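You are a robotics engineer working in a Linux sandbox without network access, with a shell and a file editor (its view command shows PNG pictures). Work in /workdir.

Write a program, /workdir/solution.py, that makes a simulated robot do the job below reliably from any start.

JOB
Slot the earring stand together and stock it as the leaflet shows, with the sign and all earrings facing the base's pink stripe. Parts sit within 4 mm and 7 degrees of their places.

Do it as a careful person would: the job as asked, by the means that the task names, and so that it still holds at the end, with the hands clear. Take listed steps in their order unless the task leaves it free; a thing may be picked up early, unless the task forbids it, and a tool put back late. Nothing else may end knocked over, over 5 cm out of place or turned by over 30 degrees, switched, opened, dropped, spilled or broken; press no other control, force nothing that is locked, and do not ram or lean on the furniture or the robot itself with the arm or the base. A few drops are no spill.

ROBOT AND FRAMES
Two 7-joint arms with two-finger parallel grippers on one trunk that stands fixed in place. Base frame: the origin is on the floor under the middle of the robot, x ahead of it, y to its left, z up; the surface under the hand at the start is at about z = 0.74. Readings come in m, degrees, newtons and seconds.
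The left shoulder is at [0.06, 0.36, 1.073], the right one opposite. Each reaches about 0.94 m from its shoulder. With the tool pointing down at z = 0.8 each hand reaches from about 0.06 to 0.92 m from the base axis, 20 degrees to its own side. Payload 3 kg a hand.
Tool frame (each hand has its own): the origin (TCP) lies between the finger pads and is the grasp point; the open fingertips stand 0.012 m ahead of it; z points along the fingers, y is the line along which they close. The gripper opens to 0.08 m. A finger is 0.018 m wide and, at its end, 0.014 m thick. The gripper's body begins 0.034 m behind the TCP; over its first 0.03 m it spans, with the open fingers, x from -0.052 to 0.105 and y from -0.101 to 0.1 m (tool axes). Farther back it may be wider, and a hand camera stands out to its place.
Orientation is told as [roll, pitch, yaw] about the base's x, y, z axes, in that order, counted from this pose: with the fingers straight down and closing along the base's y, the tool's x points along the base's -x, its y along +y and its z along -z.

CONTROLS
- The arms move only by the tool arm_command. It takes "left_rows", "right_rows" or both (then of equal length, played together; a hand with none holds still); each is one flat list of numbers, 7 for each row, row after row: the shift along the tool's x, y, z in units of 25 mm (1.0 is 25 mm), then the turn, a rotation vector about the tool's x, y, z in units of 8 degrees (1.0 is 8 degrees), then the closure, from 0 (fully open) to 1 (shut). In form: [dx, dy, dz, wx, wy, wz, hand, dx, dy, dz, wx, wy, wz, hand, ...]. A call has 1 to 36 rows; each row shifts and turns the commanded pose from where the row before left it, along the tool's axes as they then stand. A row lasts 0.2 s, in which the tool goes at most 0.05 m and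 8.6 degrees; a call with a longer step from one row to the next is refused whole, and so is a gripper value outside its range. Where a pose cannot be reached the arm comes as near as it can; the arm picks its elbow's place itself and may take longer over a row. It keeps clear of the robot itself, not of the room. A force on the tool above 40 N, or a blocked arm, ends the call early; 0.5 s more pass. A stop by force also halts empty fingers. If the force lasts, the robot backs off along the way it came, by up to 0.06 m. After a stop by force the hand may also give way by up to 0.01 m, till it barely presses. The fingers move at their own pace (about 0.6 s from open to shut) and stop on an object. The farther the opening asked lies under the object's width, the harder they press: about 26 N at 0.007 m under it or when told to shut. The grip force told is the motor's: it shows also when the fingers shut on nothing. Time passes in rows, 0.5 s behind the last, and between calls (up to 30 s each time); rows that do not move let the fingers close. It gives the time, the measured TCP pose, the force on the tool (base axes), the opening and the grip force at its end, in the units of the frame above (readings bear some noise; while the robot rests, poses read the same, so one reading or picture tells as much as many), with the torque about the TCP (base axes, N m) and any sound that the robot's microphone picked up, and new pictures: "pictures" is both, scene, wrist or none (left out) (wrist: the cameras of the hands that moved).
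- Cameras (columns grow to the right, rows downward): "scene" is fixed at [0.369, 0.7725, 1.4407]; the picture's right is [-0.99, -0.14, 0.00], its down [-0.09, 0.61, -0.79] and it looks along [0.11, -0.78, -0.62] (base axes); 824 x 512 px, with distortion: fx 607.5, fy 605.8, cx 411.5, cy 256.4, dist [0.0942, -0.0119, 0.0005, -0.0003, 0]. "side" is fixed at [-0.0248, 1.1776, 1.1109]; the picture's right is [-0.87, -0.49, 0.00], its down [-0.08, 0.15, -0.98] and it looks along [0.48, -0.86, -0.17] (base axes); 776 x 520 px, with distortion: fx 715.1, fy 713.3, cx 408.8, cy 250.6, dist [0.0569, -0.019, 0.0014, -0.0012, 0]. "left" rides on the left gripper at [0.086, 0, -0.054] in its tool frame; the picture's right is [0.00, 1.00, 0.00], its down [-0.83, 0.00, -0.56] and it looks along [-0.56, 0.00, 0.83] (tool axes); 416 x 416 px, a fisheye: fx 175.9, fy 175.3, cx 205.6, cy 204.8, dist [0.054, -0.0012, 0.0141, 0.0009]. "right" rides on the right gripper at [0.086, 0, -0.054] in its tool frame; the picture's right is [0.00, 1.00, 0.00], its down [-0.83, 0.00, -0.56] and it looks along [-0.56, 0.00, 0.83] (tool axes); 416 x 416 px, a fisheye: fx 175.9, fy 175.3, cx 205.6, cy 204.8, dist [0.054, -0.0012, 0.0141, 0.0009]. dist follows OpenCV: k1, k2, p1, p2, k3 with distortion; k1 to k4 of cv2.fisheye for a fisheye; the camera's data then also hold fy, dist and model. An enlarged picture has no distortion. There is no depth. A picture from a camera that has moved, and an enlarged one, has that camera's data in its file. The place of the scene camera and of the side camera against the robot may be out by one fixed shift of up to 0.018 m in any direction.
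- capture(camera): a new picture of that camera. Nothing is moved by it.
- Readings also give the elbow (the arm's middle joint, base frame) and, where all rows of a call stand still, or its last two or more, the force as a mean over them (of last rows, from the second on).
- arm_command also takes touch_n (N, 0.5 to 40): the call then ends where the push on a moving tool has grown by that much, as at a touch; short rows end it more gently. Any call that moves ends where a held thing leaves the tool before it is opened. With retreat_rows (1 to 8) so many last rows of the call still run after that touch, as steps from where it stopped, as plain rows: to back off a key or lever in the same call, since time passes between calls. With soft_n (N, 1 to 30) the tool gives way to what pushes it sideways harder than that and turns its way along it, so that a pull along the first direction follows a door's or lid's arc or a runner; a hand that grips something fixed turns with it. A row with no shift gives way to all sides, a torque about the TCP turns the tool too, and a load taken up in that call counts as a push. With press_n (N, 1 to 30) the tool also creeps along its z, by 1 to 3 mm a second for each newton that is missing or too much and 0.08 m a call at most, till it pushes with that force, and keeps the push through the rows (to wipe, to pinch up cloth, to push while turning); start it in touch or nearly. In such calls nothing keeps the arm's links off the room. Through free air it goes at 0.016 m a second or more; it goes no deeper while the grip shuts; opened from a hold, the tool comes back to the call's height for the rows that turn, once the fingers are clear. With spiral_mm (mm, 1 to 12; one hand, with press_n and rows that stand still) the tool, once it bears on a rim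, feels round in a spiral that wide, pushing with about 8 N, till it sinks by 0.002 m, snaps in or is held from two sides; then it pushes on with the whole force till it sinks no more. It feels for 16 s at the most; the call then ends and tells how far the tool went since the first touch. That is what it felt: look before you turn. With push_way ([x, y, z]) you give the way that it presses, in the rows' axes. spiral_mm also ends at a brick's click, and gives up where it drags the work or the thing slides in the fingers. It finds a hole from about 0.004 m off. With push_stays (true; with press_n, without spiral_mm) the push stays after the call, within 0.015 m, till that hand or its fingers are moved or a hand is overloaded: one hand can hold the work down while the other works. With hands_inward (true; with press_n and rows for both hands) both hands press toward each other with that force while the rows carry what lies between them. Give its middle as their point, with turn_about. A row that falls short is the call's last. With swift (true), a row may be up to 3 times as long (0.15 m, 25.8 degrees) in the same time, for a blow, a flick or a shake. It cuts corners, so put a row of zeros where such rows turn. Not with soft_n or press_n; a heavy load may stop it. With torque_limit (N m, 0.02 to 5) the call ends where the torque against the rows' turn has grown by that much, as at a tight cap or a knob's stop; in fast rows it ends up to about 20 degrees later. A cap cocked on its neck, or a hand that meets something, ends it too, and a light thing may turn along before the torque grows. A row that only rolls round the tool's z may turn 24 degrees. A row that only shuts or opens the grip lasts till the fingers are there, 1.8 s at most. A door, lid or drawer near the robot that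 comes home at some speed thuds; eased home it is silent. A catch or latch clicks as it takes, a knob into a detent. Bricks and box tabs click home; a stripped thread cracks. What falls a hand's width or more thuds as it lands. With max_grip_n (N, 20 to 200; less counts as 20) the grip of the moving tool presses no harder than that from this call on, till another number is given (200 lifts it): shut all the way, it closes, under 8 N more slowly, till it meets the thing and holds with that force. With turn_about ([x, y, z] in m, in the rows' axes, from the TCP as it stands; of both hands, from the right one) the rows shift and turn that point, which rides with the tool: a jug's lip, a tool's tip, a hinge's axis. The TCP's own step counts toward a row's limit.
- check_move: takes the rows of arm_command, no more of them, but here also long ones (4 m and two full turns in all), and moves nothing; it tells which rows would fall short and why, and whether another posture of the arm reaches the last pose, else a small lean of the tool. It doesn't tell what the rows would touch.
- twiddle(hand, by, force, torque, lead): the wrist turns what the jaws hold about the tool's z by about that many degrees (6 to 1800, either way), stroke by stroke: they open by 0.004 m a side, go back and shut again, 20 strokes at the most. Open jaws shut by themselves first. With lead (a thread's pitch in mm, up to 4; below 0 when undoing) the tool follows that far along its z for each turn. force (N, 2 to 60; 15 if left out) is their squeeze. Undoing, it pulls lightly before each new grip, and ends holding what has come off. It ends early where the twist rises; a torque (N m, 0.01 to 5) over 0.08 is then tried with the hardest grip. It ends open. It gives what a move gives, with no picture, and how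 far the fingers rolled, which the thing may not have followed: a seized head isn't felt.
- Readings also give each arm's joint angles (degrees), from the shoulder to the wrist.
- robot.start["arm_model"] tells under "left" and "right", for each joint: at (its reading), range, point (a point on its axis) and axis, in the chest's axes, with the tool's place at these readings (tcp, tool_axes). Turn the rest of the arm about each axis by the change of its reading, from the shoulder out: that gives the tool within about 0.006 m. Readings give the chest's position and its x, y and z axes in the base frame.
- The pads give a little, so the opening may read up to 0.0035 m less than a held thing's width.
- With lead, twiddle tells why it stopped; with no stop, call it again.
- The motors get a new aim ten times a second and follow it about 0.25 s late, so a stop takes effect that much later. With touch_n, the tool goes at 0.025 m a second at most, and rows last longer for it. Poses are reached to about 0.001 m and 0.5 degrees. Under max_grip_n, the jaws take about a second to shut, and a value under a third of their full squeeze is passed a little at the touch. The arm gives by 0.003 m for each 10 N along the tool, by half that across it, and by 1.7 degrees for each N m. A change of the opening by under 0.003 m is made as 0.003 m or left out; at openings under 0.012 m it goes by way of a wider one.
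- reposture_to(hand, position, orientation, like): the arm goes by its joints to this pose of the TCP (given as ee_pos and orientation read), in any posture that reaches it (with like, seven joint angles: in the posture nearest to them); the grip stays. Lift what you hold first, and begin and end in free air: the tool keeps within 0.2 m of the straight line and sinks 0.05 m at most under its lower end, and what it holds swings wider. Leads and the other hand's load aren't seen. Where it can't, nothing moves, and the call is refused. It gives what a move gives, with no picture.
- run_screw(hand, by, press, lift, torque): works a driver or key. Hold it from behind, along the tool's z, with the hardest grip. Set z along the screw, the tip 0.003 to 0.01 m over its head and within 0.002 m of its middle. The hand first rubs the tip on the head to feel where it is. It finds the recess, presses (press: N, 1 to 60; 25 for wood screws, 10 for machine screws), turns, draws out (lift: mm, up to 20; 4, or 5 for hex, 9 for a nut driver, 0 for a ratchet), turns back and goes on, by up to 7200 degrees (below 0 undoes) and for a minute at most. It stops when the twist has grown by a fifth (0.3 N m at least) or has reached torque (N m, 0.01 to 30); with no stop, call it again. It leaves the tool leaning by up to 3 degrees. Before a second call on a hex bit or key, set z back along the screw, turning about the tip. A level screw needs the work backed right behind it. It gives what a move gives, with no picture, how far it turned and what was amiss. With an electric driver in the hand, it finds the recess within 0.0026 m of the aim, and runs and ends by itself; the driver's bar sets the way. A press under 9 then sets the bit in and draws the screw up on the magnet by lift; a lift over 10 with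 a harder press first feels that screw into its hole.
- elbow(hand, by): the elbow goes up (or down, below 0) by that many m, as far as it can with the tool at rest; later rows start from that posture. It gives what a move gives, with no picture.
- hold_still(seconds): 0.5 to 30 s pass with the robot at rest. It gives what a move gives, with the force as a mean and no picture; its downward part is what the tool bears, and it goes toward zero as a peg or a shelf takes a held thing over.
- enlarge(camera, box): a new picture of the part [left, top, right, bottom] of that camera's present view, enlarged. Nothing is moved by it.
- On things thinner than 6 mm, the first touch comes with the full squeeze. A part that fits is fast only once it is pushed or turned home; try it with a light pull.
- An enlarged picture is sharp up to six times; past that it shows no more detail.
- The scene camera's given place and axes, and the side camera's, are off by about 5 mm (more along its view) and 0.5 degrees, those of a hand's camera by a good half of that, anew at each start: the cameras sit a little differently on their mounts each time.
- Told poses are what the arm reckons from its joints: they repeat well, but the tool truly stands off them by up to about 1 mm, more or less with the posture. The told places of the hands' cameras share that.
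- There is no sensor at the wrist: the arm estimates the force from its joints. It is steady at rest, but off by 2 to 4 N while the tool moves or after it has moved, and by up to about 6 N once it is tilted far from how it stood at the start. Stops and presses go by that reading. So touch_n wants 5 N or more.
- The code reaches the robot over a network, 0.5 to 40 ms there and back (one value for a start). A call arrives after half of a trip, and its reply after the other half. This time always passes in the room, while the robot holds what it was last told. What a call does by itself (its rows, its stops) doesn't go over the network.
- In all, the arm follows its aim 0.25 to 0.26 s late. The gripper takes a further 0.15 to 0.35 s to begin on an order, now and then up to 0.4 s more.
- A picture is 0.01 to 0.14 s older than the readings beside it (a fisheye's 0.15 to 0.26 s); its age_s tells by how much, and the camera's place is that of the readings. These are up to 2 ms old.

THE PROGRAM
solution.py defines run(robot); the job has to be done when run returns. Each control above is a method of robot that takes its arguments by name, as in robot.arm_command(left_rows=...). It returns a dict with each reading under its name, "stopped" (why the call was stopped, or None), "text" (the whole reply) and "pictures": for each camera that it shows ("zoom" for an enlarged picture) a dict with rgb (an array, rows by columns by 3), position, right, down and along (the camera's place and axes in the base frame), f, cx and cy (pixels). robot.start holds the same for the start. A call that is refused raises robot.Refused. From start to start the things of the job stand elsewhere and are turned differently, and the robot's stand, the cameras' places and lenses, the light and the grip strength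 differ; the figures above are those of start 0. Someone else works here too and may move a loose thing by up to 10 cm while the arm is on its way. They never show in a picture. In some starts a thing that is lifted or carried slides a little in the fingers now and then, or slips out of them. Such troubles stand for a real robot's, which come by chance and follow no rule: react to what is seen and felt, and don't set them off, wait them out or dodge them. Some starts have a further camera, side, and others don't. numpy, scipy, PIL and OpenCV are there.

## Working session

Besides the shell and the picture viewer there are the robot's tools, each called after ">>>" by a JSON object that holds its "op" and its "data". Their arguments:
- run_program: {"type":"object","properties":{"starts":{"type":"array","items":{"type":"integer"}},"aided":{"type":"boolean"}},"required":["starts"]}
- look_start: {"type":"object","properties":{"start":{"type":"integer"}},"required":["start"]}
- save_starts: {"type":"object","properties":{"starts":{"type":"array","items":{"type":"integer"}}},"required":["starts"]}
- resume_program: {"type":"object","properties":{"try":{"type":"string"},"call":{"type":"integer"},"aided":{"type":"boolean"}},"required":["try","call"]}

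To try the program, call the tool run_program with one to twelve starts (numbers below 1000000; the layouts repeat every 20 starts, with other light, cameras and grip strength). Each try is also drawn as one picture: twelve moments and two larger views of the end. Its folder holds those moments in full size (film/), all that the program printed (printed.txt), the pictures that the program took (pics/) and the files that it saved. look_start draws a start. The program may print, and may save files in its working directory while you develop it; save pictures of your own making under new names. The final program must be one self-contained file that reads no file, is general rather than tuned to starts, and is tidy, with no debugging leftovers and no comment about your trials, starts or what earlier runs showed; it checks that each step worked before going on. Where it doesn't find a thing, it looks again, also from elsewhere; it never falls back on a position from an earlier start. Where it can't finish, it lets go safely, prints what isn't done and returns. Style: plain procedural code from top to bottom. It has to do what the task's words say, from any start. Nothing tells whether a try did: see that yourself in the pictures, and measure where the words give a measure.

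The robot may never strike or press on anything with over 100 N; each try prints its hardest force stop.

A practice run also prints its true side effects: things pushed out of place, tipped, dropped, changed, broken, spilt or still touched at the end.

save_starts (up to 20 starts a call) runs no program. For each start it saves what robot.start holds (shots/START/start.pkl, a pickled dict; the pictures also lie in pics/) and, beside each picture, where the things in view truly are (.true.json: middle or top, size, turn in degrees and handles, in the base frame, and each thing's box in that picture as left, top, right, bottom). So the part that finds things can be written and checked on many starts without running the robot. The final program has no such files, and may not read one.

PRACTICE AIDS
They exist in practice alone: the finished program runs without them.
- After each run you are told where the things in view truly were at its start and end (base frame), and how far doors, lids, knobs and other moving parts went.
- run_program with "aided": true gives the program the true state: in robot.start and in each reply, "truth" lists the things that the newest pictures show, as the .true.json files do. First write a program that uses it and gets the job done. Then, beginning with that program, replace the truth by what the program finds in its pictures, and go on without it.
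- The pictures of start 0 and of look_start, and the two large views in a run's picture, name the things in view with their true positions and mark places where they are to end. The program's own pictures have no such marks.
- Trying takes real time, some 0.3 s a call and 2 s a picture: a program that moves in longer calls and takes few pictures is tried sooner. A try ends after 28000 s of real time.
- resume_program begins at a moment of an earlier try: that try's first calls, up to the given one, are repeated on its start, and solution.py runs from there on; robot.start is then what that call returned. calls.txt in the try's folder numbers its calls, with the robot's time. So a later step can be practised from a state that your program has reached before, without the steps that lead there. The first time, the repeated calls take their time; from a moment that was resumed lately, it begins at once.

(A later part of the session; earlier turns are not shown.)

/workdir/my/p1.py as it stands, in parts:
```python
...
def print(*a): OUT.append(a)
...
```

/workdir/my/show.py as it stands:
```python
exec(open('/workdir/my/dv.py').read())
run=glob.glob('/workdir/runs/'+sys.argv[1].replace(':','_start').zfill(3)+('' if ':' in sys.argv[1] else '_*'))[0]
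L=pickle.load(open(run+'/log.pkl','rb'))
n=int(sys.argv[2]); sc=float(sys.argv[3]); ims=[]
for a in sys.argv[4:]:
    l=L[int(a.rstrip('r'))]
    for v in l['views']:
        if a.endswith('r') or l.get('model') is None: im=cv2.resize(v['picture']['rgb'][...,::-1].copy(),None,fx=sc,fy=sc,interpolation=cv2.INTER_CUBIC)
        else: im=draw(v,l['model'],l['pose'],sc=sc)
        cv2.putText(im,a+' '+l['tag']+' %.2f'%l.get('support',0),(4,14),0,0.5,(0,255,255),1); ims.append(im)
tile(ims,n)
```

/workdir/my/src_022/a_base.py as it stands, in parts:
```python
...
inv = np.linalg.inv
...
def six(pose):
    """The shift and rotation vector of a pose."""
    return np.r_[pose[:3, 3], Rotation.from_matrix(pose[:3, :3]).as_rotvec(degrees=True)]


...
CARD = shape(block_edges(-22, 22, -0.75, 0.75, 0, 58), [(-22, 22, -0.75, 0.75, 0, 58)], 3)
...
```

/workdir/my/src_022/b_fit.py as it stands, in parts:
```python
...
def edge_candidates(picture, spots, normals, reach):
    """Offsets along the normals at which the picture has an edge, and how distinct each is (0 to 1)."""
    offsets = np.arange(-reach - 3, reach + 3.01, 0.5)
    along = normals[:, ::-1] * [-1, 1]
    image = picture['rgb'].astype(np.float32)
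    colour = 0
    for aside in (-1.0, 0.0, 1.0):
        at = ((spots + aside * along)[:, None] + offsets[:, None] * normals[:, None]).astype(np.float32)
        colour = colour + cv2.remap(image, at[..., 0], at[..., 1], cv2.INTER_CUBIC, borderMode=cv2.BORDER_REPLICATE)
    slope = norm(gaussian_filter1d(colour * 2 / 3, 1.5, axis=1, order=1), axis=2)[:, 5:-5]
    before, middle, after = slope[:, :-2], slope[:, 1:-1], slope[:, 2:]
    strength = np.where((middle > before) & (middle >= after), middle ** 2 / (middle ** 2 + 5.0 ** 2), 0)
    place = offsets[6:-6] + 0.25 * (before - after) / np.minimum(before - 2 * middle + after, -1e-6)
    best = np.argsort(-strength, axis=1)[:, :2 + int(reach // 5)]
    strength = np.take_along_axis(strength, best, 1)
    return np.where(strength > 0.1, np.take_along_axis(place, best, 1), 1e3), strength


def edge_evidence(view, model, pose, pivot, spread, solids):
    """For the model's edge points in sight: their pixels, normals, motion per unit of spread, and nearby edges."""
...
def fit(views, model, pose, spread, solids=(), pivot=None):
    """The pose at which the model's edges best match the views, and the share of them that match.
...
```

```bash
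cd /workdir && cat my/dv.py | head -60; cat > my/c1.py <<'E'
import re,glob
rows=[]
for d in sorted(glob.glob('/workdir/runs/0[12]*')):
    try: L=open(d+'/debug.txt').read().split('\n')
    except: continue
    k=''
    for i,l in enumerate(L):
        if l.startswith('PLAN'): k=l.split()[2]
        m=re.match(r'\s+(\d+) own (\S+) (\S+) \[(.*)\]',l)
        if m and k=='card':
            v=[float(x) for x in m.group(4).split()]
            dn=next((x for x in L[i:i+12] if x.startswith('down')),'')
            rows.append((d.split('/')[-1],m.group(1),float(m.group(2)),float(m.group(3)),v,dn))
import numpy as np
V=np.array([r[4] for r in rows]); print(len(V),np.median(V,0),V.std(0))
for r in rows:
    v=r[4]
    if abs(v[0])>0.7 or abs(v[2])>0.8 or abs(v[4])>0.35 or r[3]<0.6: print(*r)
E
python3 my/c1.py
```

```text
import sys,pickle,time,glob,os
src=''.join(open(f).read() for f in sorted(glob.glob('/workdir/src/*.py')))
exec(compile(src,'sol','exec'))
np.set_printoptions(precision=2,suppress=True,linewidth=180)
def told(p):
    T=np.eye(4); T[:3,:3]=Rotation.from_matrix(np.c_[p['right'],p['down'],p['along']]).as_matrix(); T[:3,3]=np.array(p['position'])*1000; return T
def draw(view,model,pose,solids=(),marks=None,sc=2):
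    im=cv2.resize(view['picture']['rgb'][...,::-1].copy(),None,fx=sc,fy=sc,interpolation=cv2.INTER_CUBIC)
    e=edge_evidence(view,model,pose,pose,np.ones(6)*0.01,list(solids))
    if e is not None:
        _,w=matches(e,np.zeros((1,6)),1.5)
        for s,k in zip(e['spots'],w[0]):
            cv2.circle(im,tuple(np.round(((s+0.5)*sc-0.5)*16).astype(int).tolist()),20,(0,255,0) if k>0.3 else (255,0,255),-1,cv2.LINE_AA,4)
    return im
def tile(ims,n,path='/workdir/my/a.png'):
    H=max(i.shape[0] for i in ims); W=max(i.shape[1] for i in ims); rows=(len(ims)+n-1)//n
    m=np.zeros((H*rows,W*n,3),np.uint8)
    for k,i in enumerate(ims): m[k//n*H:k//n*H+i.shape[0],k%n*W:k%n*W+i.shape[1]]=i
    cv2.imwrite(path,m)
446 [-0.03  0.02  0.08  0.03 -0.02  0.  ] [0.54087781 0.31183336 0.77205512 0.1411815  0.12889111 0.25383205]
015_start22 93 0.67 0.83 [-1.12, 0.34, -0.2, 0.28, -0.08, -0.01] down True 2.9 [0.13 0.95 2.49 0.16 0.   0.14] [-1.1, 0.1, 1.2] 364.2
015_start22 94 0.65 0.53 [-0.01, -0.16, 0.19, -0.21, 0.01, 0.22] down True 2.9 [0.13 0.95 2.49 0.16 0.   0.14] [-1.1, 0.1, 1.2] 364.2
015_start22 97 0.62 0.5 [-0.11, -0.0, 0.29, 0.15, -0.0, 0.05] down True 3.1 [-0.06  1.01  2.33 -0.03 -0.21  0.06] [-0.7, 0.9, 0.3] 370.4
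015_start22 100 0.63 0.5 [-0.04, -0.01, 0.11, -0.27, -0.0, -0.02] down False 3.1 [-0.28  0.09  0.8   0.    0.06 -0.13] [-2.7, 0.2, 3.2] 376.2
015_start22 107 0.57 0.76 [-1.1, 0.19, -0.23, 0.25, -0.11, -0.02] down False 2.9 [ 0.22  0.05  0.35 -0.22  0.14 -0.14] [-1.0, -1.3, 1.1] 409.4
015_start22 115 0.62 0.74 [-0.95, 0.06, -0.41, 0.24, -0.12, 0.0] 
015_start22 116 0.53 0.3 [0.97, 0.06, 0.22, -0.11, 0.03, -0.29] 
015_start22 118 0.59 0.72 [0.15, 0.15, -0.99, 0.03, 0.02, -0.3] down False 3.1 [-0.11  0.05  0.08  0.12  0.07 -0.08] [-1.4, -0.2, 1.0] 466.4
015_start22 119 0.57 0.44 [-1.4, -0.11, 0.86, -0.26, -0.02, 0.04] down False 3.1 [-0.11  0.05  0.08  0.12  0.07 -0.08] [-1.4, -0.2, 1.0] 466.4
015_start22 121 0.59 0.71 [-0.97, -0.07, -0.15, -0.0, -0.07, 0.09] down False 3.1 [-0.11  0.05  0.08  0.12  0.07 -0.08] [-1.4, -0.2, 1.0] 466.4
015_start22 129 0.61 0.78 [-1.26, -0.06, -0.21, 0.17, -0.14, -0.05] down True 2.6 [ 0.41  2.76  4.59 -0.    0.19 -0.05] [-1.1, -0.8, 7.6] 501.6
015_start22 130 0.54 0.43 [0.44, -0.09, 0.57, -0.25, -0.0, 0.25] down True 2.6 [ 0.41  2.76  4.59 -0.    0.19 -0.05] [-1.1, -0.8, 7.6] 501.6
015_start22 133 0.53 0.7 [1.87, -0.03, -0.36, 0.19, 0.08, 0.06] 
015_start22 135 0.57 0.76 [0.12, 0.26, -1.7, 0.3, 0.03, -0.58] down True 2.6 [-0.18  1.07  3.47  0.09  0.1  -0.06] [-0.2, -0.8, 1.0] 530.7
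015_start22 136 0.59 0.72 [0.36, -0.23, -1.86, 0.14, 0.08, 0.5] down True 2.6 [-0.18  1.07  3.47  0.09  0.1  -0.06] [-0.2, -0.8, 1.0] 530.7
015_start22 138 0.59 0.81 [0.97, 0.1, -1.71, 0.03, 0.05, -0.22] down True 2.6 [-0.18  1.07  3.47  0.09  0.1  -0.06] [-0.2, -0.8, 1.0] 530.7
015_start22 139 0.6 0.77 [-0.39, -0.27, -1.89, 0.14, 0.06, 0.6] down True 2.6 [-0.18  1.07  3.47  0.09  0.1  -0.06] [-0.2, -0.8, 1.0] 530.7
015_start22 142 0.54 0.74 [-0.39, -0.08, -1.88, 0.01, 0.06, 0.21] down False 2.6 [ 0.49 -0.31 -0.51  0.    0.18 -0.21] [-0.6, -0.3, -0.4] 554.7
015_start22 144 0.6 0.72 [-1.14, 0.16, 0.08, -0.09, -0.02, -0.36] down False 2.6 [ 0.49 -0.31 -0.51  0.    0.18 -0.21] [-0.6, -0.3, -0.4] 554.7
015_start22 145 0.66 0.47 [-0.0, -0.26, -0.0, 0.06, -0.02, 0.5] down False 2.6 [ 0.49 -0.31 -0.51  0.    0.18 -0.21] [-0.6, -0.3, -0.4] 554.7
015_start22 152 0.6 0.82 [-0.92, -0.15, -0.25, 0.19, -0.06, -0.03] 
015_start22 153 0.57 0.43 [-0.74, -0.47, 0.3, 0.18, -0.01, 0.26] 
015_start22 155 0.6 0.83 [-0.97, 0.01, -0.17, 0.02, -0.14, -0.04] down True 2.5 [ 0.33  1.4   2.58  0.11 -0.05 -0.12] [-0.3, -0.7, -0.6] 613.7
015_start22 156 0.53 0.54 [1.37, -0.52, 0.15, 0.15, -0.06, 0.27] down True 2.5 [ 0.33  1.4   2.58  0.11 -0.05 -0.12] [-0.3, -0.7, -0.6] 613.7
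015_start22 158 0.6 0.75 [-1.28, -0.01, -0.02, 0.04, 0.11, 0.08] down True 2.5 [ 0.33  1.4   2.58  0.11 -0.05 -0.12] [-0.3, -0.7, -0.6] 613.7
015_start22 159 0.55 0.6 [2.04, -0.49, 0.32, 0.13, -0.0, 0.29] down True 2.5 [ 0.33  1.4   2.58  0.11 -0.05 -0.12] [-0.3, -0.7, -0.6] 613.7
015_start22 162 0.68 0.51 [-0.47, -0.09, 0.52, 0.05, -0.01, 0.23] down False 2.5 [-0.19  0.27 -0.37 -0.21 -0.06  0.19] [-0.5, -0.5, 1.9] 618.6
015_start22 169 0.62 0.83 [0.29, -0.01, -1.12, 0.21, 0.16, -0.06] down False 2.5 [-0.03 -0.03  0.39 -0.09  0.1  -0.01] [-0.4, 0.7, 1.7] 661.3
015_start22 170 0.66 0.54 [-1.52, -0.0, 0.82, -0.05, -0.07, -0.17] down False 2.5 [-0.03 -0.03  0.39 -0.09  0.1  -0.01] [-0.4, 0.7, 1.7] 661.3
015_start22 172 0.59 0.79 [-1.05, 0.04, -0.32, -0.02, -0.17, -0.08] down False 2.5 [-0.03 -0.03  0.39 -0.09  0.1  -0.01] [-0.4, 0.7, 1.7] 661.3
015_start22 180 0.63 0.89 [-0.91, -0.04, -0.37, -0.04, -0.07, -0.1] down True 3.5 [ 0.11 -0.02  1.98 -0.01  0.   -0.38] [-1.1, -1.1, -1.0] 709.6
015_start22 183 0.61 0.88 [-1.11, 0.01, -0.12, 0.01, -0.09, -0.01] down True 3.5 [ 0.11 -0.02  1.98 -0.01  0.   -0.38] [-1.1, -1.1, -1.0] 709.6
015_start22 184 0.54 0.51 [-0.38, -0.16, 0.53, -0.04, -0.01, 0.25] down True 3.5 [ 0.11 -0.02  1.98 -0.01  0.   -0.38] [-1.1, -1.1, -1.0] 709.6
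015_start22 191 0.58 0.91 [-0.89, -0.05, -0.27, -0.13, -0.11, -0.08] down False 3.5 [ 0.29  0.29  0.62 -0.01 -0.04  0.2 ] [-1.6, -0.6, 0.6] 738.2
015_start33 86 0.66 0.73 [-0.95, 0.22, -0.09, 0.12, -0.12, 0.1] 
015_start33 89 0.63 0.7 [-1.5, 0.04, 0.33, 0.05, 0.04, -0.06] down False 4.4 [ 0.09  0.09 -0.68 -0.01  0.05  0.02] [-0.1, -2.0, 0.6] 394.4
015_start33 90 0.63 0.19 [-0.59, -0.25, -1.1, -0.03, 0.02, -0.1] down False 4.4 [ 0.09  0.09 -0.68 -0.01  0.05  0.02] [-0.1, -2.0, 0.6] 394.4
015_start33 92 0.57 0.87 [-1.52, -0.07, 0.3, -0.06, 0.17, 0.05] down False 4.4 [ 0.09  0.09 -0.68 -0.01  0.05  0.02] [-0.1, -2.0, 0.6] 394.4
015_start33 100 0.65 0.81 [0.24, 0.03, -0.93, 0.1, -0.01, 0.11] down False 3.1 [-0.02 -0.35 -0.31  0.29 -0.11  0.11] [1.5, -0.5, 1.2] 444.6
015_start33 101 0.64 0.78 [-0.55, -0.39, 1.06, 0.2, -0.03, -0.22] down False 3.1 [-0.02 -0.35 -0.31  0.29 -0.11  0.11] [1.5, -0.5, 1.2] 444.6
015_start33 103 0.66 0.83 [-1.53, 0.01, 0.46, 0.02, 0.16, -0.03] down False 3.1 [-0.02 -0.35 -0.31  0.29 -0.11  0.11] [1.5, -0.5, 1.2] 444.6
015_start33 111 0.65 0.75 [-1.21, -0.09, -0.23, 0.0, 0.19, 0.15] down False 2.9 [ 0.16  0.25 -0.71 -0.03  0.16  0.11] [1.1, -1.4, 1.6] 476.5
015_start33 119 0.63 0.78 [-1.47, 0.05, 0.14, 0.11, -0.08, 0.05] down False 2.5 [ 0.09 -0.37 -0.47 -0.14  0.01  0.18] [-0.2, -2.9, 1.1] 508.8
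015_start33 127 0.69 0.8 [-1.43, 0.0, 0.42, 0.09, 0.12, 0.07] down False 2.6 [-0.09 -0.39  0.09  0.07 -0.01  0.03] [0.7, -1.7, 0.7] 545.5
015_start33 128 0.64 0.49 [0.31, -0.33, 0.15, 0.14, -0.01, -0.06] down False 2.6 [-0.09 -0.39  0.09  0.07 -0.01  0.03] [0.7, -1.7, 0.7] 545.5
015_start33 135 0.68 0.9 [-1.34, 0.04, 0.47, 0.13, 0.11, 0.05] down False 2.5 [-0.5   0.32 -0.37  0.16  0.08 -0.06] [2.2, -1.7, 0.8] 582.8
015_start33 143 0.65 0.73 [-0.76, -0.06, -0.65, 0.08, -0.0, 0.15] down False 3.5 [-0.03  0.34 -0.62 -0.07  0.06 -0.07] [0.4, -2.8, 1.8] 620.9
015_start33 151 0.62 0.96 [-1.0, 0.08, -0.13, 0.18, -0.07, 0.06] down False 3.5 [ 0.45 -0.7  -0.4  -0.09 -0.08 -0.06] [-0.2, -3.0, 2.5] 654.0
015_start33 159 0.63 0.91 [-1.07, 0.0, 0.16, 0.16, -0.03, 0.09] down False 3.5 [ 0.17 -0.36  1.15 -0.    0.01 -0.07] [1.8, -3.4, 3.5] 690.2
015_start39 102 0.74 0.82 [-0.82, 0.23, 0.5, 0.04, -0.04, -0.35] down False 2.9 [-0.26 -0.07  0.87 -0.1  -0.05  0.17] [-0.5, -0.2, 0.4] 435.4
015_start39 110 0.7 0.91 [-1.5, 0.02, 0.81, 0.09, 0.19, -0.04] down False 2.9 [ 0.16  0.37  3.43  0.27 -0.17  0.24] [0.0, -2.4, 5.3] 465.2
015_start39 121 0.71 0.84 [-1.59, 0.01, 0.68, 0.07, 0.18, -0.08] down False 3.1 [-0.14 -0.68 -0.43  0.05  0.14 -0.02] [-0.1, -1.3, -0.3] 505.5
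015_start39 129 0.7 0.76 [-0.82, 0.03, -0.11, 0.12, -0.08, -0.07] down False 2.5 [-0.37  0.12 -0.11  0.16 -0.01 -0.17] [0.4, -1.1, -0.1] 546.5
015_start39 130 0.74 0.68 [-0.23, -0.05, 0.81, 0.07, 0.05, -0.06] down False 2.5 [-0.37  0.12 -0.11  0.16 -0.01 -0.17] [0.4, -1.1, -0.1] 546.5
015_start39 132 0.74 0.81 [-1.25, -0.03, 0.8, -0.01, -0.09, 0.04] down False 2.5 [-0.37  0.12 -0.11  0.16 -0.01 -0.17] [0.4, -1.1, -0.1] 546.5
015_start39 140 0.7 0.82 [-1.53, 0.02, 0.49, 0.14, 0.16, -0.04] down False 2.5 [-0.65 -0.92  0.01 -0.08 -0.08 -0.17] [-0.1, -1.4, -0.3] 584.8
015_start39 148 0.73 0.9 [-1.57, -0.03, 0.43, 0.1, 0.21, -0.01] down False 2.5 [-0.54  0.04  0.63  0.06  0.04  0.11] [-0.6, -0.6, 0.8] 616.3
015_start39 156 0.72 0.95 [-1.25, 0.0, 1.03, 0.1, 0.21, -0.05] down False 3.3 [-0.02 -0.21 -0.68 -0.13 -0.23  0.06] [-0.3, -1.2, 0.4] 652.9
015_start39 164 0.71 0.96 [-1.41, -0.0, 0.99, 0.13, 0.15, 0.01] down False 3.5 [-0.45 -0.18 -0.15 -0.11  0.05  0.03] [-0.3, -1.0, -1.0] 687.1
015_start39 165 0.6 0.51 [0.07, -0.19, 0.57, -0.02, -0.02, 0.19] down False 3.5 [-0.45 -0.18 -0.15 -0.11  0.05  0.03] [-0.3, -1.0, -1.0] 687.1
015_start39 172 0.76 0.77 [-1.31, -0.02, 0.67, 0.08, -0.05, -0.06] down False 3.5 [ 0.28 -0.58  0.04 -0.08 -0.24  0.04] [0.3, -2.1, -0.4] 721.2
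016_start43 77 0.68 0.93 [-0.06, -0.25, 1.1, 0.12, -0.11, 0.78] down False 2.9 [ 0.06 -0.15  0.03  0.15 -0.12  0.06] [-1.0, 1.8, 0.0] 429.9
016_start43 85 0.68 0.93 [-0.24, 0.21, 0.89, 0.06, -0.15, -0.16] down False 2.8 [ 0.11 -0.02  0.15  0.12 -0.13  0.2 ] [1.7, 1.9, -0.9] 464.9
016_start43 86 0.66 0.56 [0.25, -0.29, 0.45, 0.26, 0.0, 0.15] down False 2.8 [ 0.11 -0.02  0.15  0.12 -0.13  0.2 ] [1.7, 1.9, -0.9] 464.9
016_start43 93 0.77 0.95 [-0.26, 0.06, 0.92, -0.12, -0.15, -0.03] down False 2.5 [ 0.17 -0.33 -0.83  0.15  0.04  0.05] [0.7, 1.1, -1.0] 498.9
016_start43 101 0.69 0.96 [0.02, 0.1, 0.96, 0.05, -0.07, -0.26] down False 2.6 [ 0.57  0.01 -0.47 -0.07 -0.14  0.23] [-0.4, 1.8, -1.3] 534.6
016_start43 109 0.69 0.93 [-0.22, 0.04, 0.82, 0.05, -0.17, -0.2] 
016_start43 110 0.58 0.74 [1.36, 0.29, 0.35, -0.72, 0.03, 0.14] 
016_start43 112 0.72 0.94 [0.07, -0.2, 1.07, -0.0, -0.18, 0.47] down False 2.6 [ 0.03  0.06  0.17  0.33 -0.2   0.18] [0.3, 1.6, 0.3] 581.4
016_start43 113 0.61 0.5 [-0.3, -0.08, 0.87, 0.23, -0.01, -0.08] down False 2.6 [ 0.03  0.06  0.17  0.33 -0.2   0.18] [0.3, 1.6, 0.3] 581.4
016_start43 115 0.75 0.89 [0.02, -0.21, 1.16, 0.05, -0.06, 0.6] down False 2.6 [ 0.03  0.06  0.17  0.33 -0.2   0.18] [0.3, 1.6, 0.3] 581.4
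016_start43 116 0.56 0.74 [0.0, -0.09, 1.02, 0.18, -0.06, -0.2] down False 2.6 [ 0.03  0.06  0.17  0.33 -0.2   0.18] [0.3, 1.6, 0.3] 581.4
016_start43 131 0.67 0.96 [-0.2, 0.11, 0.99, 0.0, 0.1, -0.27] down False 3.5 [-0.24  0.02 -0.38 -0.27  0.16  0.28] [1.8, 1.4, -2.7] 659.3
016_start43 139 0.67 0.95 [-0.01, 0.01, 0.93, 0.07, 0.12, -0.14] down False 3.5 [-0.21 -0.18 -0.22 -0.2  -0.12 -0.2 ] [1.8, 1.4, -1.9] 700.3
016_start43 140 0.67 0.39 [0.73, -0.29, 0.49, 0.26, 0.01, 0.2] down False 3.5 [-0.21 -0.18 -0.22 -0.2  -0.12 -0.2 ] [1.8, 1.4, -1.9] 700.3
016_start43 142 0.69 0.97 [-0.12, 0.08, 0.84, 0.0, -0.1, -0.17] down False 3.5 [-0.21 -0.18 -0.22 -0.2  -0.12 -0.2 ] [1.8, 1.4, -1.9] 700.3
016_start43 150 0.71 0.91 [-0.38, -0.14, 1.22, 0.9, -0.13, 0.4] down False 3.3 [-0.76  0.33 -0.24  0.1   0.13 -0.32] [0.4, 3.2, -1.8] 738.1
016_start44 69 0.71 0.81 [-0.86, -0.31, 0.15, 0.05, 0.07, 0.94] down False 2.9 [ 0.06 -0.03 -0.09  0.18  0.13 -0.  ] [0.0, -0.1, 0.8] 366.4
016_start44 70 0.46 0.42 [-0.04, 0.84, 0.24, -0.54, -0.0, 0.57] down False 2.9 [ 0.06 -0.03 -0.09  0.18  0.13 -0.  ] [0.0, -0.1, 0.8] 366.4
016_start44 72 0.73 0.8 [-0.73, -0.02, 0.25, -0.01, 0.04, 0.03] down False 2.9 [ 0.06 -0.03 -0.09  0.18  0.13 -0.  ] [0.0, -0.1, 0.8] 366.4
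016_start44 80 0.71 0.74 [-1.08, -0.08, 0.38, 0.04, 0.05, 0.94] 
016_start44 81 0.64 0.72 [0.87, 0.13, 0.04, 0.19, -0.03, -0.53] 
016_start44 84 0.62 0.67 [1.14, 0.12, -0.03, 0.16, -0.03, -0.57] down False 3.1 [-0.78 -0.32  0.11  0.32  0.06 -0.14] [-0.3, 0.1, 2.5] 416.4
016_start44 86 0.72 0.68 [-0.71, -0.02, 0.4, -0.02, 0.06, 0.02] down False 3.1 [-0.78 -0.32  0.11  0.32  0.06 -0.14] [-0.3, 0.1, 2.5] 416.4
016_start44 87 0.58 0.9 [0.99, 0.12, 0.0, -0.0, -0.03, -0.44] down False 3.1 [-0.78 -0.32  0.11  0.32  0.06 -0.14] [-0.3, 0.1, 2.5] 416.4
016_start44 94 0.69 0.93 [-1.13, 0.31, 0.06, -0.05, 0.07, 0.05] down False 2.9 [ 0.09 -0.44  0.48  0.14 -0.29 -0.06] [0.6, 1.1, 1.1] 451.4
016_start44 102 0.71 0.71 [-0.96, -0.17, 0.22, 0.03, 0.16, 0.93] down False 2.5 [-0.37  0.21  0.64  0.35 -0.04 -0.05] [1.2, 0.4, 2.6] 484.7
016_start44 110 0.72 0.77 [-1.17, -0.08, 0.29, 0.03, 0.08, 0.93] down False 2.6 [-0.6   0.16  2.04  0.02  0.08  0.07] [-0.7, 1.1, 5.3] 529.6
016_start44 111 0.48 0.61 [1.12, 0.04, 0.03, -0.12, -0.05, -0.44] down False 2.6 [-0.6   0.16  2.04  0.02  0.08  0.07] [-0.7, 1.1, 5.3] 529.6
016_start44 117 0.5 0.62 [1.01, 0.49, 0.15, 0.02, -0.04, -0.8] 
016_start44 120 0.56 0.93 [0.13, -1.54, 0.89, 0.69, -0.03, 0.11] down False 2.5 [-0.17  0.29  1.82  0.1   0.07  0.28] [0.1, 0.2, 3.5] 551.9
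016_start44 122 0.65 0.76 [-0.73, -0.03, 0.15, -0.03, -0.02, 0.08] down False 2.5 [-0.17  0.29  1.82  0.1   0.07  0.28] [0.1, 0.2, 3.5] 551.9
016_start44 126 0.49 0.81 [1.38, 0.8, -0.08, -0.32, -0.01, -0.28] down False 2.6 [-0.19  0.24  1.92  0.1   0.05  0.16] [-0.4, 0.3, 3.7] 563.2
016_start44 135 0.41 0.78 [0.75, 0.16, 0.3, 0.03, -0.04, -0.53] down False 2.5 [-0.04  0.49  2.61  0.28  0.21 -0.42] [-0.2, 0.6, 5.3] 583.2
016_start44 138 0.5 0.61 [0.95, 1.16, 0.25, -0.35, -0.05, 0.62] down False 2.5 [-0.17 -0.    2.85 -0.02  0.09  0.16] [-0.7, -0.5, 5.0] 597.9
016_start44 140 0.7 0.89 [-0.98, -0.05, 0.45, 0.78, 0.04, -0.16] down False 2.5 [-0.17 -0.    2.85 -0.02  0.09  0.16] [-0.7, -0.5, 5.0] 597.9
016_start44 147 0.69 0.76 [-1.15, -0.18, -0.19, -0.16, 0.13, 0.67] down False 2.5 [ 0.44 -0.46 -0.17 -0.1  -0.18 -0.15] [0.6, 1.3, 2.5] 635.7
016_start44 155 0.66 0.77 [-1.14, 0.11, -0.01, -0.0, 0.07, 0.99] down False 2.6 [-0.2  -0.2   0.35  0.18 -0.29 -0.05] [-0.2, 0.2, 1.8] 670.4
016_start44 163 0.7 0.93 [-1.42, 0.02, -0.14, -0.01, 0.06, 1.03] down False 3.5 [-0.28 -0.18 -0.33 -0.21 -0.21 -0.03] [1.2, 0.7, 0.4] 706.7
016_start44 171 0.72 0.93 [-1.08, 0.27, -0.1, -0.08, 0.16, 0.24] down False 3.5 [-0.19 -0.08 -0.08 -0.14 -0.1  -0.13] [-0.1, 2.4, -0.8] 745.0
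016_start44 179 0.7 0.9 [-0.92, 0.14, 0.09, -0.08, 0.11, 0.2] down False 3.5 [-0.13 -0.62 -0.33 -0.06 -0.21 -0.11] [0.3, -0.6, 1.2] 780.2
016_start47 69 0.73 0.93 [-1.3, 0.19, 0.42, 0.16, 0.14, 0.06] down True 4.0 [-0.95  0.31  3.24 -0.09 -0.02 -0.24] [-1.4, -1.1, 1.4] 337.1
016_start47 70 0.59 0.52 [-0.78, 0.11, -0.84, -0.54, 0.0, -0.47] down True 4.0 [-0.95  0.31  3.24 -0.09 -0.02 -0.24] [-1.4, -1.1, 1.4] 337.1
016_start47 72 0.74 0.91 [-1.39, -0.06, 0.38, -0.09, 0.14, 0.01] down True 4.0 [-0.95  0.31  3.24 -0.09 -0.02 -0.24] [-1.4, -1.1, 1.4] 337.1
016_start47 83 0.74 0.96 [-1.44, 0.05, 0.23, 0.06, -0.14, 0.09] down False 3.3 [-0.75  0.2   1.73  0.11 -0.16 -0.02] [-0.8, -0.9, 2.8] 379.6
016_start47 91 0.73 0.94 [-1.27, 0.07, 0.55, 0.17, 0.13, -0.03] down False 3.1 [-0.16  0.13 -0.11 -0.09  0.09  0.22] [-0.5, -1.6, 1.7] 414.1
016_start47 99 0.72 0.95 [-1.18, 0.01, 0.75, 0.15, -0.07, 0.1] down False 2.6 [-0.2  -0.06 -0.05 -0.01 -0.07  0.06] [-0.6, -1.1, 2.2] 459.2
016_start47 100 0.47 0.49 [0.91, -0.11, 1.32, 0.07, -0.01, 0.08] down False 2.6 [-0.2  -0.06 -0.05 -0.01 -0.07  0.06] [-0.6, -1.1, 2.2] 459.2
016_start47 102 0.74 0.9 [-1.4, -0.04, 0.63, -0.08, 0.11, 0.02] down False 2.6 [-0.2  -0.06 -0.05 -0.01 -0.07  0.06] [-0.6, -1.1, 2.2] 459.2
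016_start47 110 0.71 0.95 [-1.01, -0.01, 0.57, 0.13, -0.1, 0.07] down False 2.6 [-0.01 -0.1   0.27 -0.09  0.05 -0.24] [0.5, -1.4, 1.6] 494.2
016_start47 118 0.73 0.95 [-1.15, -0.02, 0.48, 0.1, 0.03, 0.04] down False 2.5 [ 0.02  0.36  0.06  0.03 -0.06  0.28] [-0.4, -0.5, 2.9] 527.2
016_start47 126 0.75 0.98 [-1.21, 0.05, 0.61, 0.07, -0.08, 0.2] down True 3.5 [-0.64  0.97  2.25  0.29 -0.1  -0.15] [-0.8, -0.9, 0.8] 562.8
016_start47 134 0.72 0.97 [-1.24, -0.06, 0.41, -0.02, 0.12, 0.35] down False 3.5 [-0.21 -0.45 -0.12 -0.07  0.1   0.09] [-1.1, 1.2, 0.9] 596.9
016_start47 142 0.73 0.97 [-1.51, -0.04, 0.24, -0.02, 0.09, 0.31] down False 3.5 [-0.35  0.12 -0.71  0.28  0.16  0.04] [-0.2, -0.8, 1.1] 636.5
016_start47 143 0.86 0.57 [-0.04, -0.15, 0.05, -0.02, 0.05, 0.15] down False 3.5 [-0.35  0.12 -0.71  0.28  0.16  0.04] [-0.2, -0.8, 1.1] 636.5
016_start54 77 0.68 0.76 [-0.83, 0.11, 0.92, 0.11, 0.06, -0.05] down False 2.9 [ 0.63 -0.5   0.3  -0.19 -0.09 -0.28] [0.5, -1.3, 0.5] 341.1
016_start54 85 0.71 0.89 [-0.73, 0.04, 0.55, 0.08, 0.06, -0.06] down False 3.1 [ 0.1  -0.61 -0.27 -0.17 -0.3  -0.06] [-0.4, 1.0, -0.9] 376.9
016_start54 86 0.73 0.55 [-0.07, -0.01, 0.11, 0.1, -0.01, -0.04] down False 3.1 [ 0.1  -0.61 -0.27 -0.17 -0.3  -0.06] [-0.4, 1.0, -0.9] 376.9
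016_start54 93 0.69 0.81 [-0.78, 0.02, 0.67, 0.09, -0.02, -0.06] down False 2.6 [-0.24  0.4  -0.06  0.01  0.07 -0.01] [1.7, -1.0, -1.2] 410.2
016_start54 101 0.71 0.79 [-0.57, 0.02, 0.87, 0.14, 0.1, 0.02] down False 2.6 [-0.03  0.26 -0.15 -0.07 -0.09  0.21] [0.1, -0.5, 0.0] 442.7
016_start54 109 0.68 0.88 [-0.33, 0.0, 0.93, 0.11, 0.06, -0.06] down False 2.5 [ 0.44  0.4  -0.21  0.09  0.05 -0.16] [0.1, -0.2, -1.3] 478.6
016_start54 126 0.62 0.92 [-0.47, -0.36, 0.99, 0.05, 0.01, 0.16] down False 3.5 [-0.15  0.01  0.2   0.21  0.02  0.02] [0.4, -0.2, 0.5] 555.8
016_start54 136 0.71 0.94 [-0.6, 0.0, 0.86, 0.1, 0.12, -0.03] down False 3.5 [ 0.06 -0.4  -0.4   0.1  -0.14 -0.11] [-1.0, -1.4, -2.2] 588.6
016_start55 70 0.71 0.53 [0.11, -0.17, 0.19, 0.02, -0.01, -0.17] down False 3.1 [-0.   -0.09 -0.46 -0.14 -0.1   0.17] [0.7, 1.9, 0.1] 367.3
016_start55 78 0.72 0.51 [0.32, -0.21, 0.25, 0.17, 0.0, -0.26] down False 2.9 [ 0.03  0.09 -0.84  0.09 -0.08  0.06] [0.3, -0.2, 1.0] 402.4
016_start55 102 0.64 0.48 [-0.68, -0.17, 0.6, 0.29, -0.01, -0.25] down False 2.6 [-0.24  0.02 -0.23  0.15 -0.03  0.26] [1.7, -0.9, -0.4] 513.9
016_start55 105 0.64 0.45 [-0.43, -0.19, 0.49, 0.25, -0.01, -0.24] down False 2.6 [-0.24  0.02 -0.23  0.15 -0.03  0.26] [1.7, -0.9, -0.4] 513.9
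016_start55 129 0.64 0.84 [-0.82, -0.32, 0.81, 0.24, -0.03, -0.3] 
016_start55 132 0.65 0.89 [-0.76, -0.31, 0.8, 0.27, -0.02, -0.33] down False 3.5 [-0.23  0.05  1.73  0.17  0.1   0.02] [-0.2, 0.9, 4.0] 637.8
016_start56 76 0.61 0.56 [0.02, -0.1, 0.01, 0.06, 0.05, 0.03] down False 2.9 [-1.04  1.14  3.03  0.11 -0.02  0.04] [-0.4, -2.2, 7.7] 356.6
016_start56 79 0.57 0.42 [0.03, -0.01, 0.2, -0.08, 0.0, -0.03] down False 2.9 [ 0.06  1.21  2.88  0.19 -0.39 -0.06] [0.0, -1.4, 7.1] 367.6
016_start56 82 0.58 0.42 [0.08, -0.01, 0.18, 0.05, 0.0, 0.04] down False 3.1 [ 0.23 -0.16  0.08  0.07 -0.04 -0.15] [1.0, -1.1, 3.2] 377.2
016_start56 106 0.54 0.52 [-0.01, 0.03, 0.33, 0.01, -0.0, -0.47] down False 2.6 [ 0.24 -0.23 -0.12 -0.05  0.21 -0.23] [1.0, -1.5, 2.7] 485.3
016_start56 114 0.58 0.8 [0.28, 0.09, 0.82, -0.38, -0.08, -0.43] 
016_start56 117 0.53 0.6 [0.04, 0.09, 0.9, -0.19, -0.04, -0.41] down False 2.5 [-0.09  0.58  0.96  0.11 -0.13 -0.29] [-0.6, -1.3, 6.0] 550.9
016_start56 120 0.63 0.55 [0.15, 0.02, -0.24, -0.18, 0.0, -0.38] down False 2.5 [-0.09  0.58  0.96  0.11 -0.13 -0.29] [-0.6, -1.3, 6.0] 550.9
016_start56 136 0.52 0.56 [0.11, 0.1, 0.12, 0.12, 0.02, -0.25] down False 3.5 [-0.99  0.25  0.13 -0.19  0.28  0.16] [1.5, -0.9, 2.0] 620.9
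016_start56 143 0.65 0.72 [-0.77, 0.27, 0.12, -0.04, 0.15, 0.18] 
016_start56 144 0.52 0.86 [-0.0, -0.09, 1.15, -0.36, -0.07, -0.12] 
016_start56 147 0.44 0.7 [0.03, -0.11, 1.16, -0.16, -0.07, -0.12] down False 3.5 [-0.16  1.01  2.97  0.08  0.05  0.17] [-0.7, -2.2, 9.0] 678.4
016_start56 150 0.46 0.72 [0.29, -0.05, 1.41, -0.01, -0.06, -0.09] down False 3.5 [-0.16  1.01  2.97  0.08  0.05  0.17] [-0.7, -2.2, 9.0] 678.4
016_start56 153 0.45 0.87 [0.09, -0.03, 1.26, 0.08, -0.07, -0.02] 
016_start56 156 0.46 0.81 [0.17, 0.08, 1.13, -0.38, -0.07, -0.32] down False 3.5 [-0.15 -0.14  0.44 -0.14  0.26 -0.14] [1.6, -1.5, 4.9] 712.6
016_start56 159 0.48 0.77 [0.15, -0.02, 1.06, -0.03, -0.08, -0.15] down False 3.5 [-0.15 -0.14  0.44 -0.14  0.26 -0.14] [1.6, -1.5, 4.9] 712.6
017_start61 82 0.49 0.84 [0.09, 0.47, 6.34, -0.2, -0.48, -0.01] down False 4.4 [ 0.48 -0.11 -0.81 -0.02 -0.13 -0.14] [-2.4, 1.8, 2.3] 340.7
017_start61 106 0.61 0.91 [0.57, 0.93, 4.85, 0.21, 0.43, -0.03] down False 3.5 [ 0.38 -0.28 -0.18 -0.03  0.07  0.32] [-3.2, 1.6, 2.2] 439.8
017_start61 112 0.57 0.95 [-0.1, 0.68, 3.08, -0.06, -0.03, -0.01] down False 3.5 [ 0.05 -0.04 -0.55  0.08  0.02 -0.18] [-2.3, 2.1, 2.5] 468.8
017_start61 118 0.61 0.91 [-0.06, 0.81, 0.13, 0.06, 0.39, 0.01] down False 3.5 [ 0.26  0.07  0.44  0.13 -0.08 -0.17] [-2.6, 0.7, 1.5] 495.8
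017_start69 74 0.75 0.86 [0.2, 0.7, 3.69, 0.16, -0.14, 0.03] down False 2.6 [ 0.26 -0.   -0.02 -0.04 -0.27 -0.08] [-0.7, 1.7, 0.4] 358.8
017_start70 89 0.58 0.67 [0.15, 0.37, -0.09, 0.11, -0.54, -0.06] down False 2.5 [ 0.4  -0.27 -0.57 -0.26 -0.11  0.16] [0.5, 1.0, -0.9] 424.9
017_start72 116 0.73 0.93 [-0.91, 0.63, 5.96, 0.13, -0.99, 0.0] down False 3.5 [-0.25  0.04 -0.17  0.03 -0.18  0.2 ] [-0.8, -0.6, 2.2] 504.1
017_start72 122 0.72 0.88 [0.69, 0.63, 4.86, 0.09, 0.51, -0.03] down False 3.5 [ 0.11 -0.04 -0.04 -0.01 -0.01  0.01] [-0.6, -0.1, 3.1] 532.0
017_start77 117 0.83 0.88 [-0.0, 0.44, 2.7, 0.1, -0.05, -0.03] down False 3.5 [-0.18  0.21  0.29  0.2   0.2   0.01] [-1.3, 0.3, 1.6] 493.9
020_start88 65 0.73 0.72 [-0.03, 0.54, 2.8, 0.09, -0.09, -0.02] down False 5.0 [-0.08  0.03 -0.32  0.11  0.06  0.18] [0.1, -1.0, 1.3] 406.9
029_start133 77 0.64 0.75 [-1.97, -0.14, 1.26, -0.07, -0.61, 0.04] down False 2.6 [ 0.4   0.33  1.02  0.04 -0.23  0.45] [-1.4, 0.8, 5.4] 514.8
029_start138 69 0.79 0.75 [-0.1, 0.82, 2.0, 0.2, -0.31, -0.06] down False 3.3 [-0.55  0.18  0.03  0.04  0.13 -0.06] [-0.3, -0.6, 1.6] 453.5
029_start138 99 0.74 0.94 [0.5, 0.82, 5.95, 0.14, 0.32, -0.05] down False 3.5 [-0.65 -0.03 -0.47  0.02 -0.12 -0.25] [-0.3, 0.0, 1.6] 597.0
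```

```bash
cd /workdir && cat > my/c2.py <<'E'
exec(open('/workdir/my/dv.py').read())
L=pickle.load(open('/workdir/runs/029_start133/log.pkl','rb'))
for i in (74,77):
    l=L[i]; v=l['views'][0]; pv=l['pivot']; pr=l['prior']
    across=fit([v],CARD,pr,(0,0.4,0,0.1,0,0.1),pivot=pv)
    print(i,'across',six(inv(pv)@across['pose']@inv(pr)@pv))
    for f in (1,2.5,6):
        r=fit([v],l['model'],across['pose'],np.array((0.3,0,2,0,0.2,0))*f,pivot=pv)
        print(f,round(r['support'],2),r['count'],six(inv(pv)@r['pose']@inv(pr)@pv))
    e=edge_evidence(v,l['model'],across['pose'],pv,np.array((0.3,0,2,0,0.2,0)),[])
    for k in range(0,len(e['points']),3):
        print(e['points'][k],e['spots'][k],e['motion'][k][[0,2,4]]/(0.3,2,0.2),e['offsets'][k][:5],e['strength'][k][:5])
E
python3 my/c2.py; python3 my/show.py 029:133 2 1.6 74r 77r
```

```text
74 across [-0.    0.23  0.    0.06  0.    0.12]
1 0.91 27 [-0.09  0.23  0.    0.06  0.02  0.12]
2.5 0.91 27 [-0.1   0.23  0.01  0.06  0.02  0.12]
6 0.91 27 [-0.1   0.23  0.01  0.06  0.02  0.12]
[-22.     0.38  58.  ] [222.42 342.56] [2.22 4.61 1.66] [  -0.14   20.71    7.41   13.07 1000.  ] [0.95 0.62 0.14 0.13 0.09]
[-22.   0.  58.] [224.08 342.56] [2.22 4.61 1.66] [  -0.16    7.37   14.59 1000.   1000.  ] [0.93 0.22 0.14 0.1  0.07]
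[-22.    -0.38  58.  ] [225.73 342.56] [2.22 4.61 1.66] [  -0.09   12.42 1000.   1000.   1000.  ] [0.85 0.16 0.08 0.08 0.06]
[22.   -0.38 58.  ] [231.18 214.69] [-3.81 -4.71  2.01] [  0.48 -20.06 -13.81  12.4   -1.99] [0.95 0.71 0.37 0.3  0.26]
[22.  0. 58.] [229.01 214.69] [-3.81 -4.71  2.01] [   0.38   13.4  1000.   1000.   1000.  ] [0.85 0.21 0.09 0.07 0.05]
[22.    0.38 58.  ] [226.83 214.68] [-3.81 -4.71  2.01] [   0.3    19.51 1000.   1000.   1000.  ] [0.86 0.15 0.06 0.05 0.04]
[22.   -0.38  0.  ] [223.82  44.36] [-3.12 -1.83 -2.29] [  0.13  -5.23  -2.55 -15.4   14.08] [1.   0.94 0.92 0.9  0.36]
[22.  0.  0.] [222.46  44.35] [-3.12 -1.83 -2.29] [  0.19  -2.25 -15.46  -4.91  13.68] [1.   0.97 0.91 0.86 0.33]
[22.    0.38  0.  ] [221.11  44.35] [-3.12 -1.83 -2.29] [  0.45  -1.85 -15.54 -21.15  13.27] [0.98 0.91 0.9  0.7  0.4 ]
77 across [-0.   -0.14  0.   -0.07 -0.    0.04]
1 0.58 27 [ 0.02 -0.14  0.   -0.07  0.2   0.04]
2.5 0.75 27 [-1.97 -0.14  1.26 -0.07 -0.61  0.04]
6 0.75 27 [-2.02 -0.14  1.29 -0.07 -0.62  0.04]
[-22.     0.38  58.  ] [218.39 342.91] [2.21 4.61 1.67] [21.02  0.59 17.22 18.45 12.77] [0.95 0.8  0.34 0.3  0.12]
[-22.   0.  58.] [220.05 342.92] [2.21 4.61 1.67] [   0.4    13.99 1000.   1000.   1000.  ] [0.77 0.11 0.09 0.06 0.06]
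[-22.    -0.38  58.  ] [221.71 342.92] [2.21 4.61 1.67] [   0.3    21.54   18.93   -5.09 1000.  ] [0.81 0.32 0.13 0.12 0.1 ]
[22.   -0.38 58.  ] [227.11 215.27] [-3.8  -4.71  2.  ] [  0.36  -2.77 -14.75 -21.54 -12.54] [0.84 0.22 0.18 0.15 0.15]
[22.  0. 58.] [224.94 215.26] [-3.8  -4.71  2.  ] [   0.34   -2.71   21.73 1000.   1000.  ] [0.87 0.14 0.11 0.07 0.06]
[22.    0.38 58.  ] [222.76 215.25] [-3.8  -4.71  2.  ] [   0.38   18.59   -7.12   -4.39 1000.  ] [0.86 0.19 0.13 0.11 0.1 ]
[22.   -0.38  0.  ] [220.29  44.8 ] [-3.12 -1.83 -2.29] [-12.43   4.79 -15.51 -19.42  23.07] [0.88 0.88 0.87 0.57 0.29]
[22.  0.  0.] [218.94  44.79] [-3.12 -1.83 -2.29] [  5.21 -12.44 -15.5    8.26 -22.44] [0.88 0.88 0.86 0.84 0.25]
[22.    0.38  0.  ] [217.58  44.78] [-3.12 -1.83 -2.29] [-12.61   9.02 -15.32 -18.72  20.78] [0.88 0.87 0.85 0.64 0.31]
```

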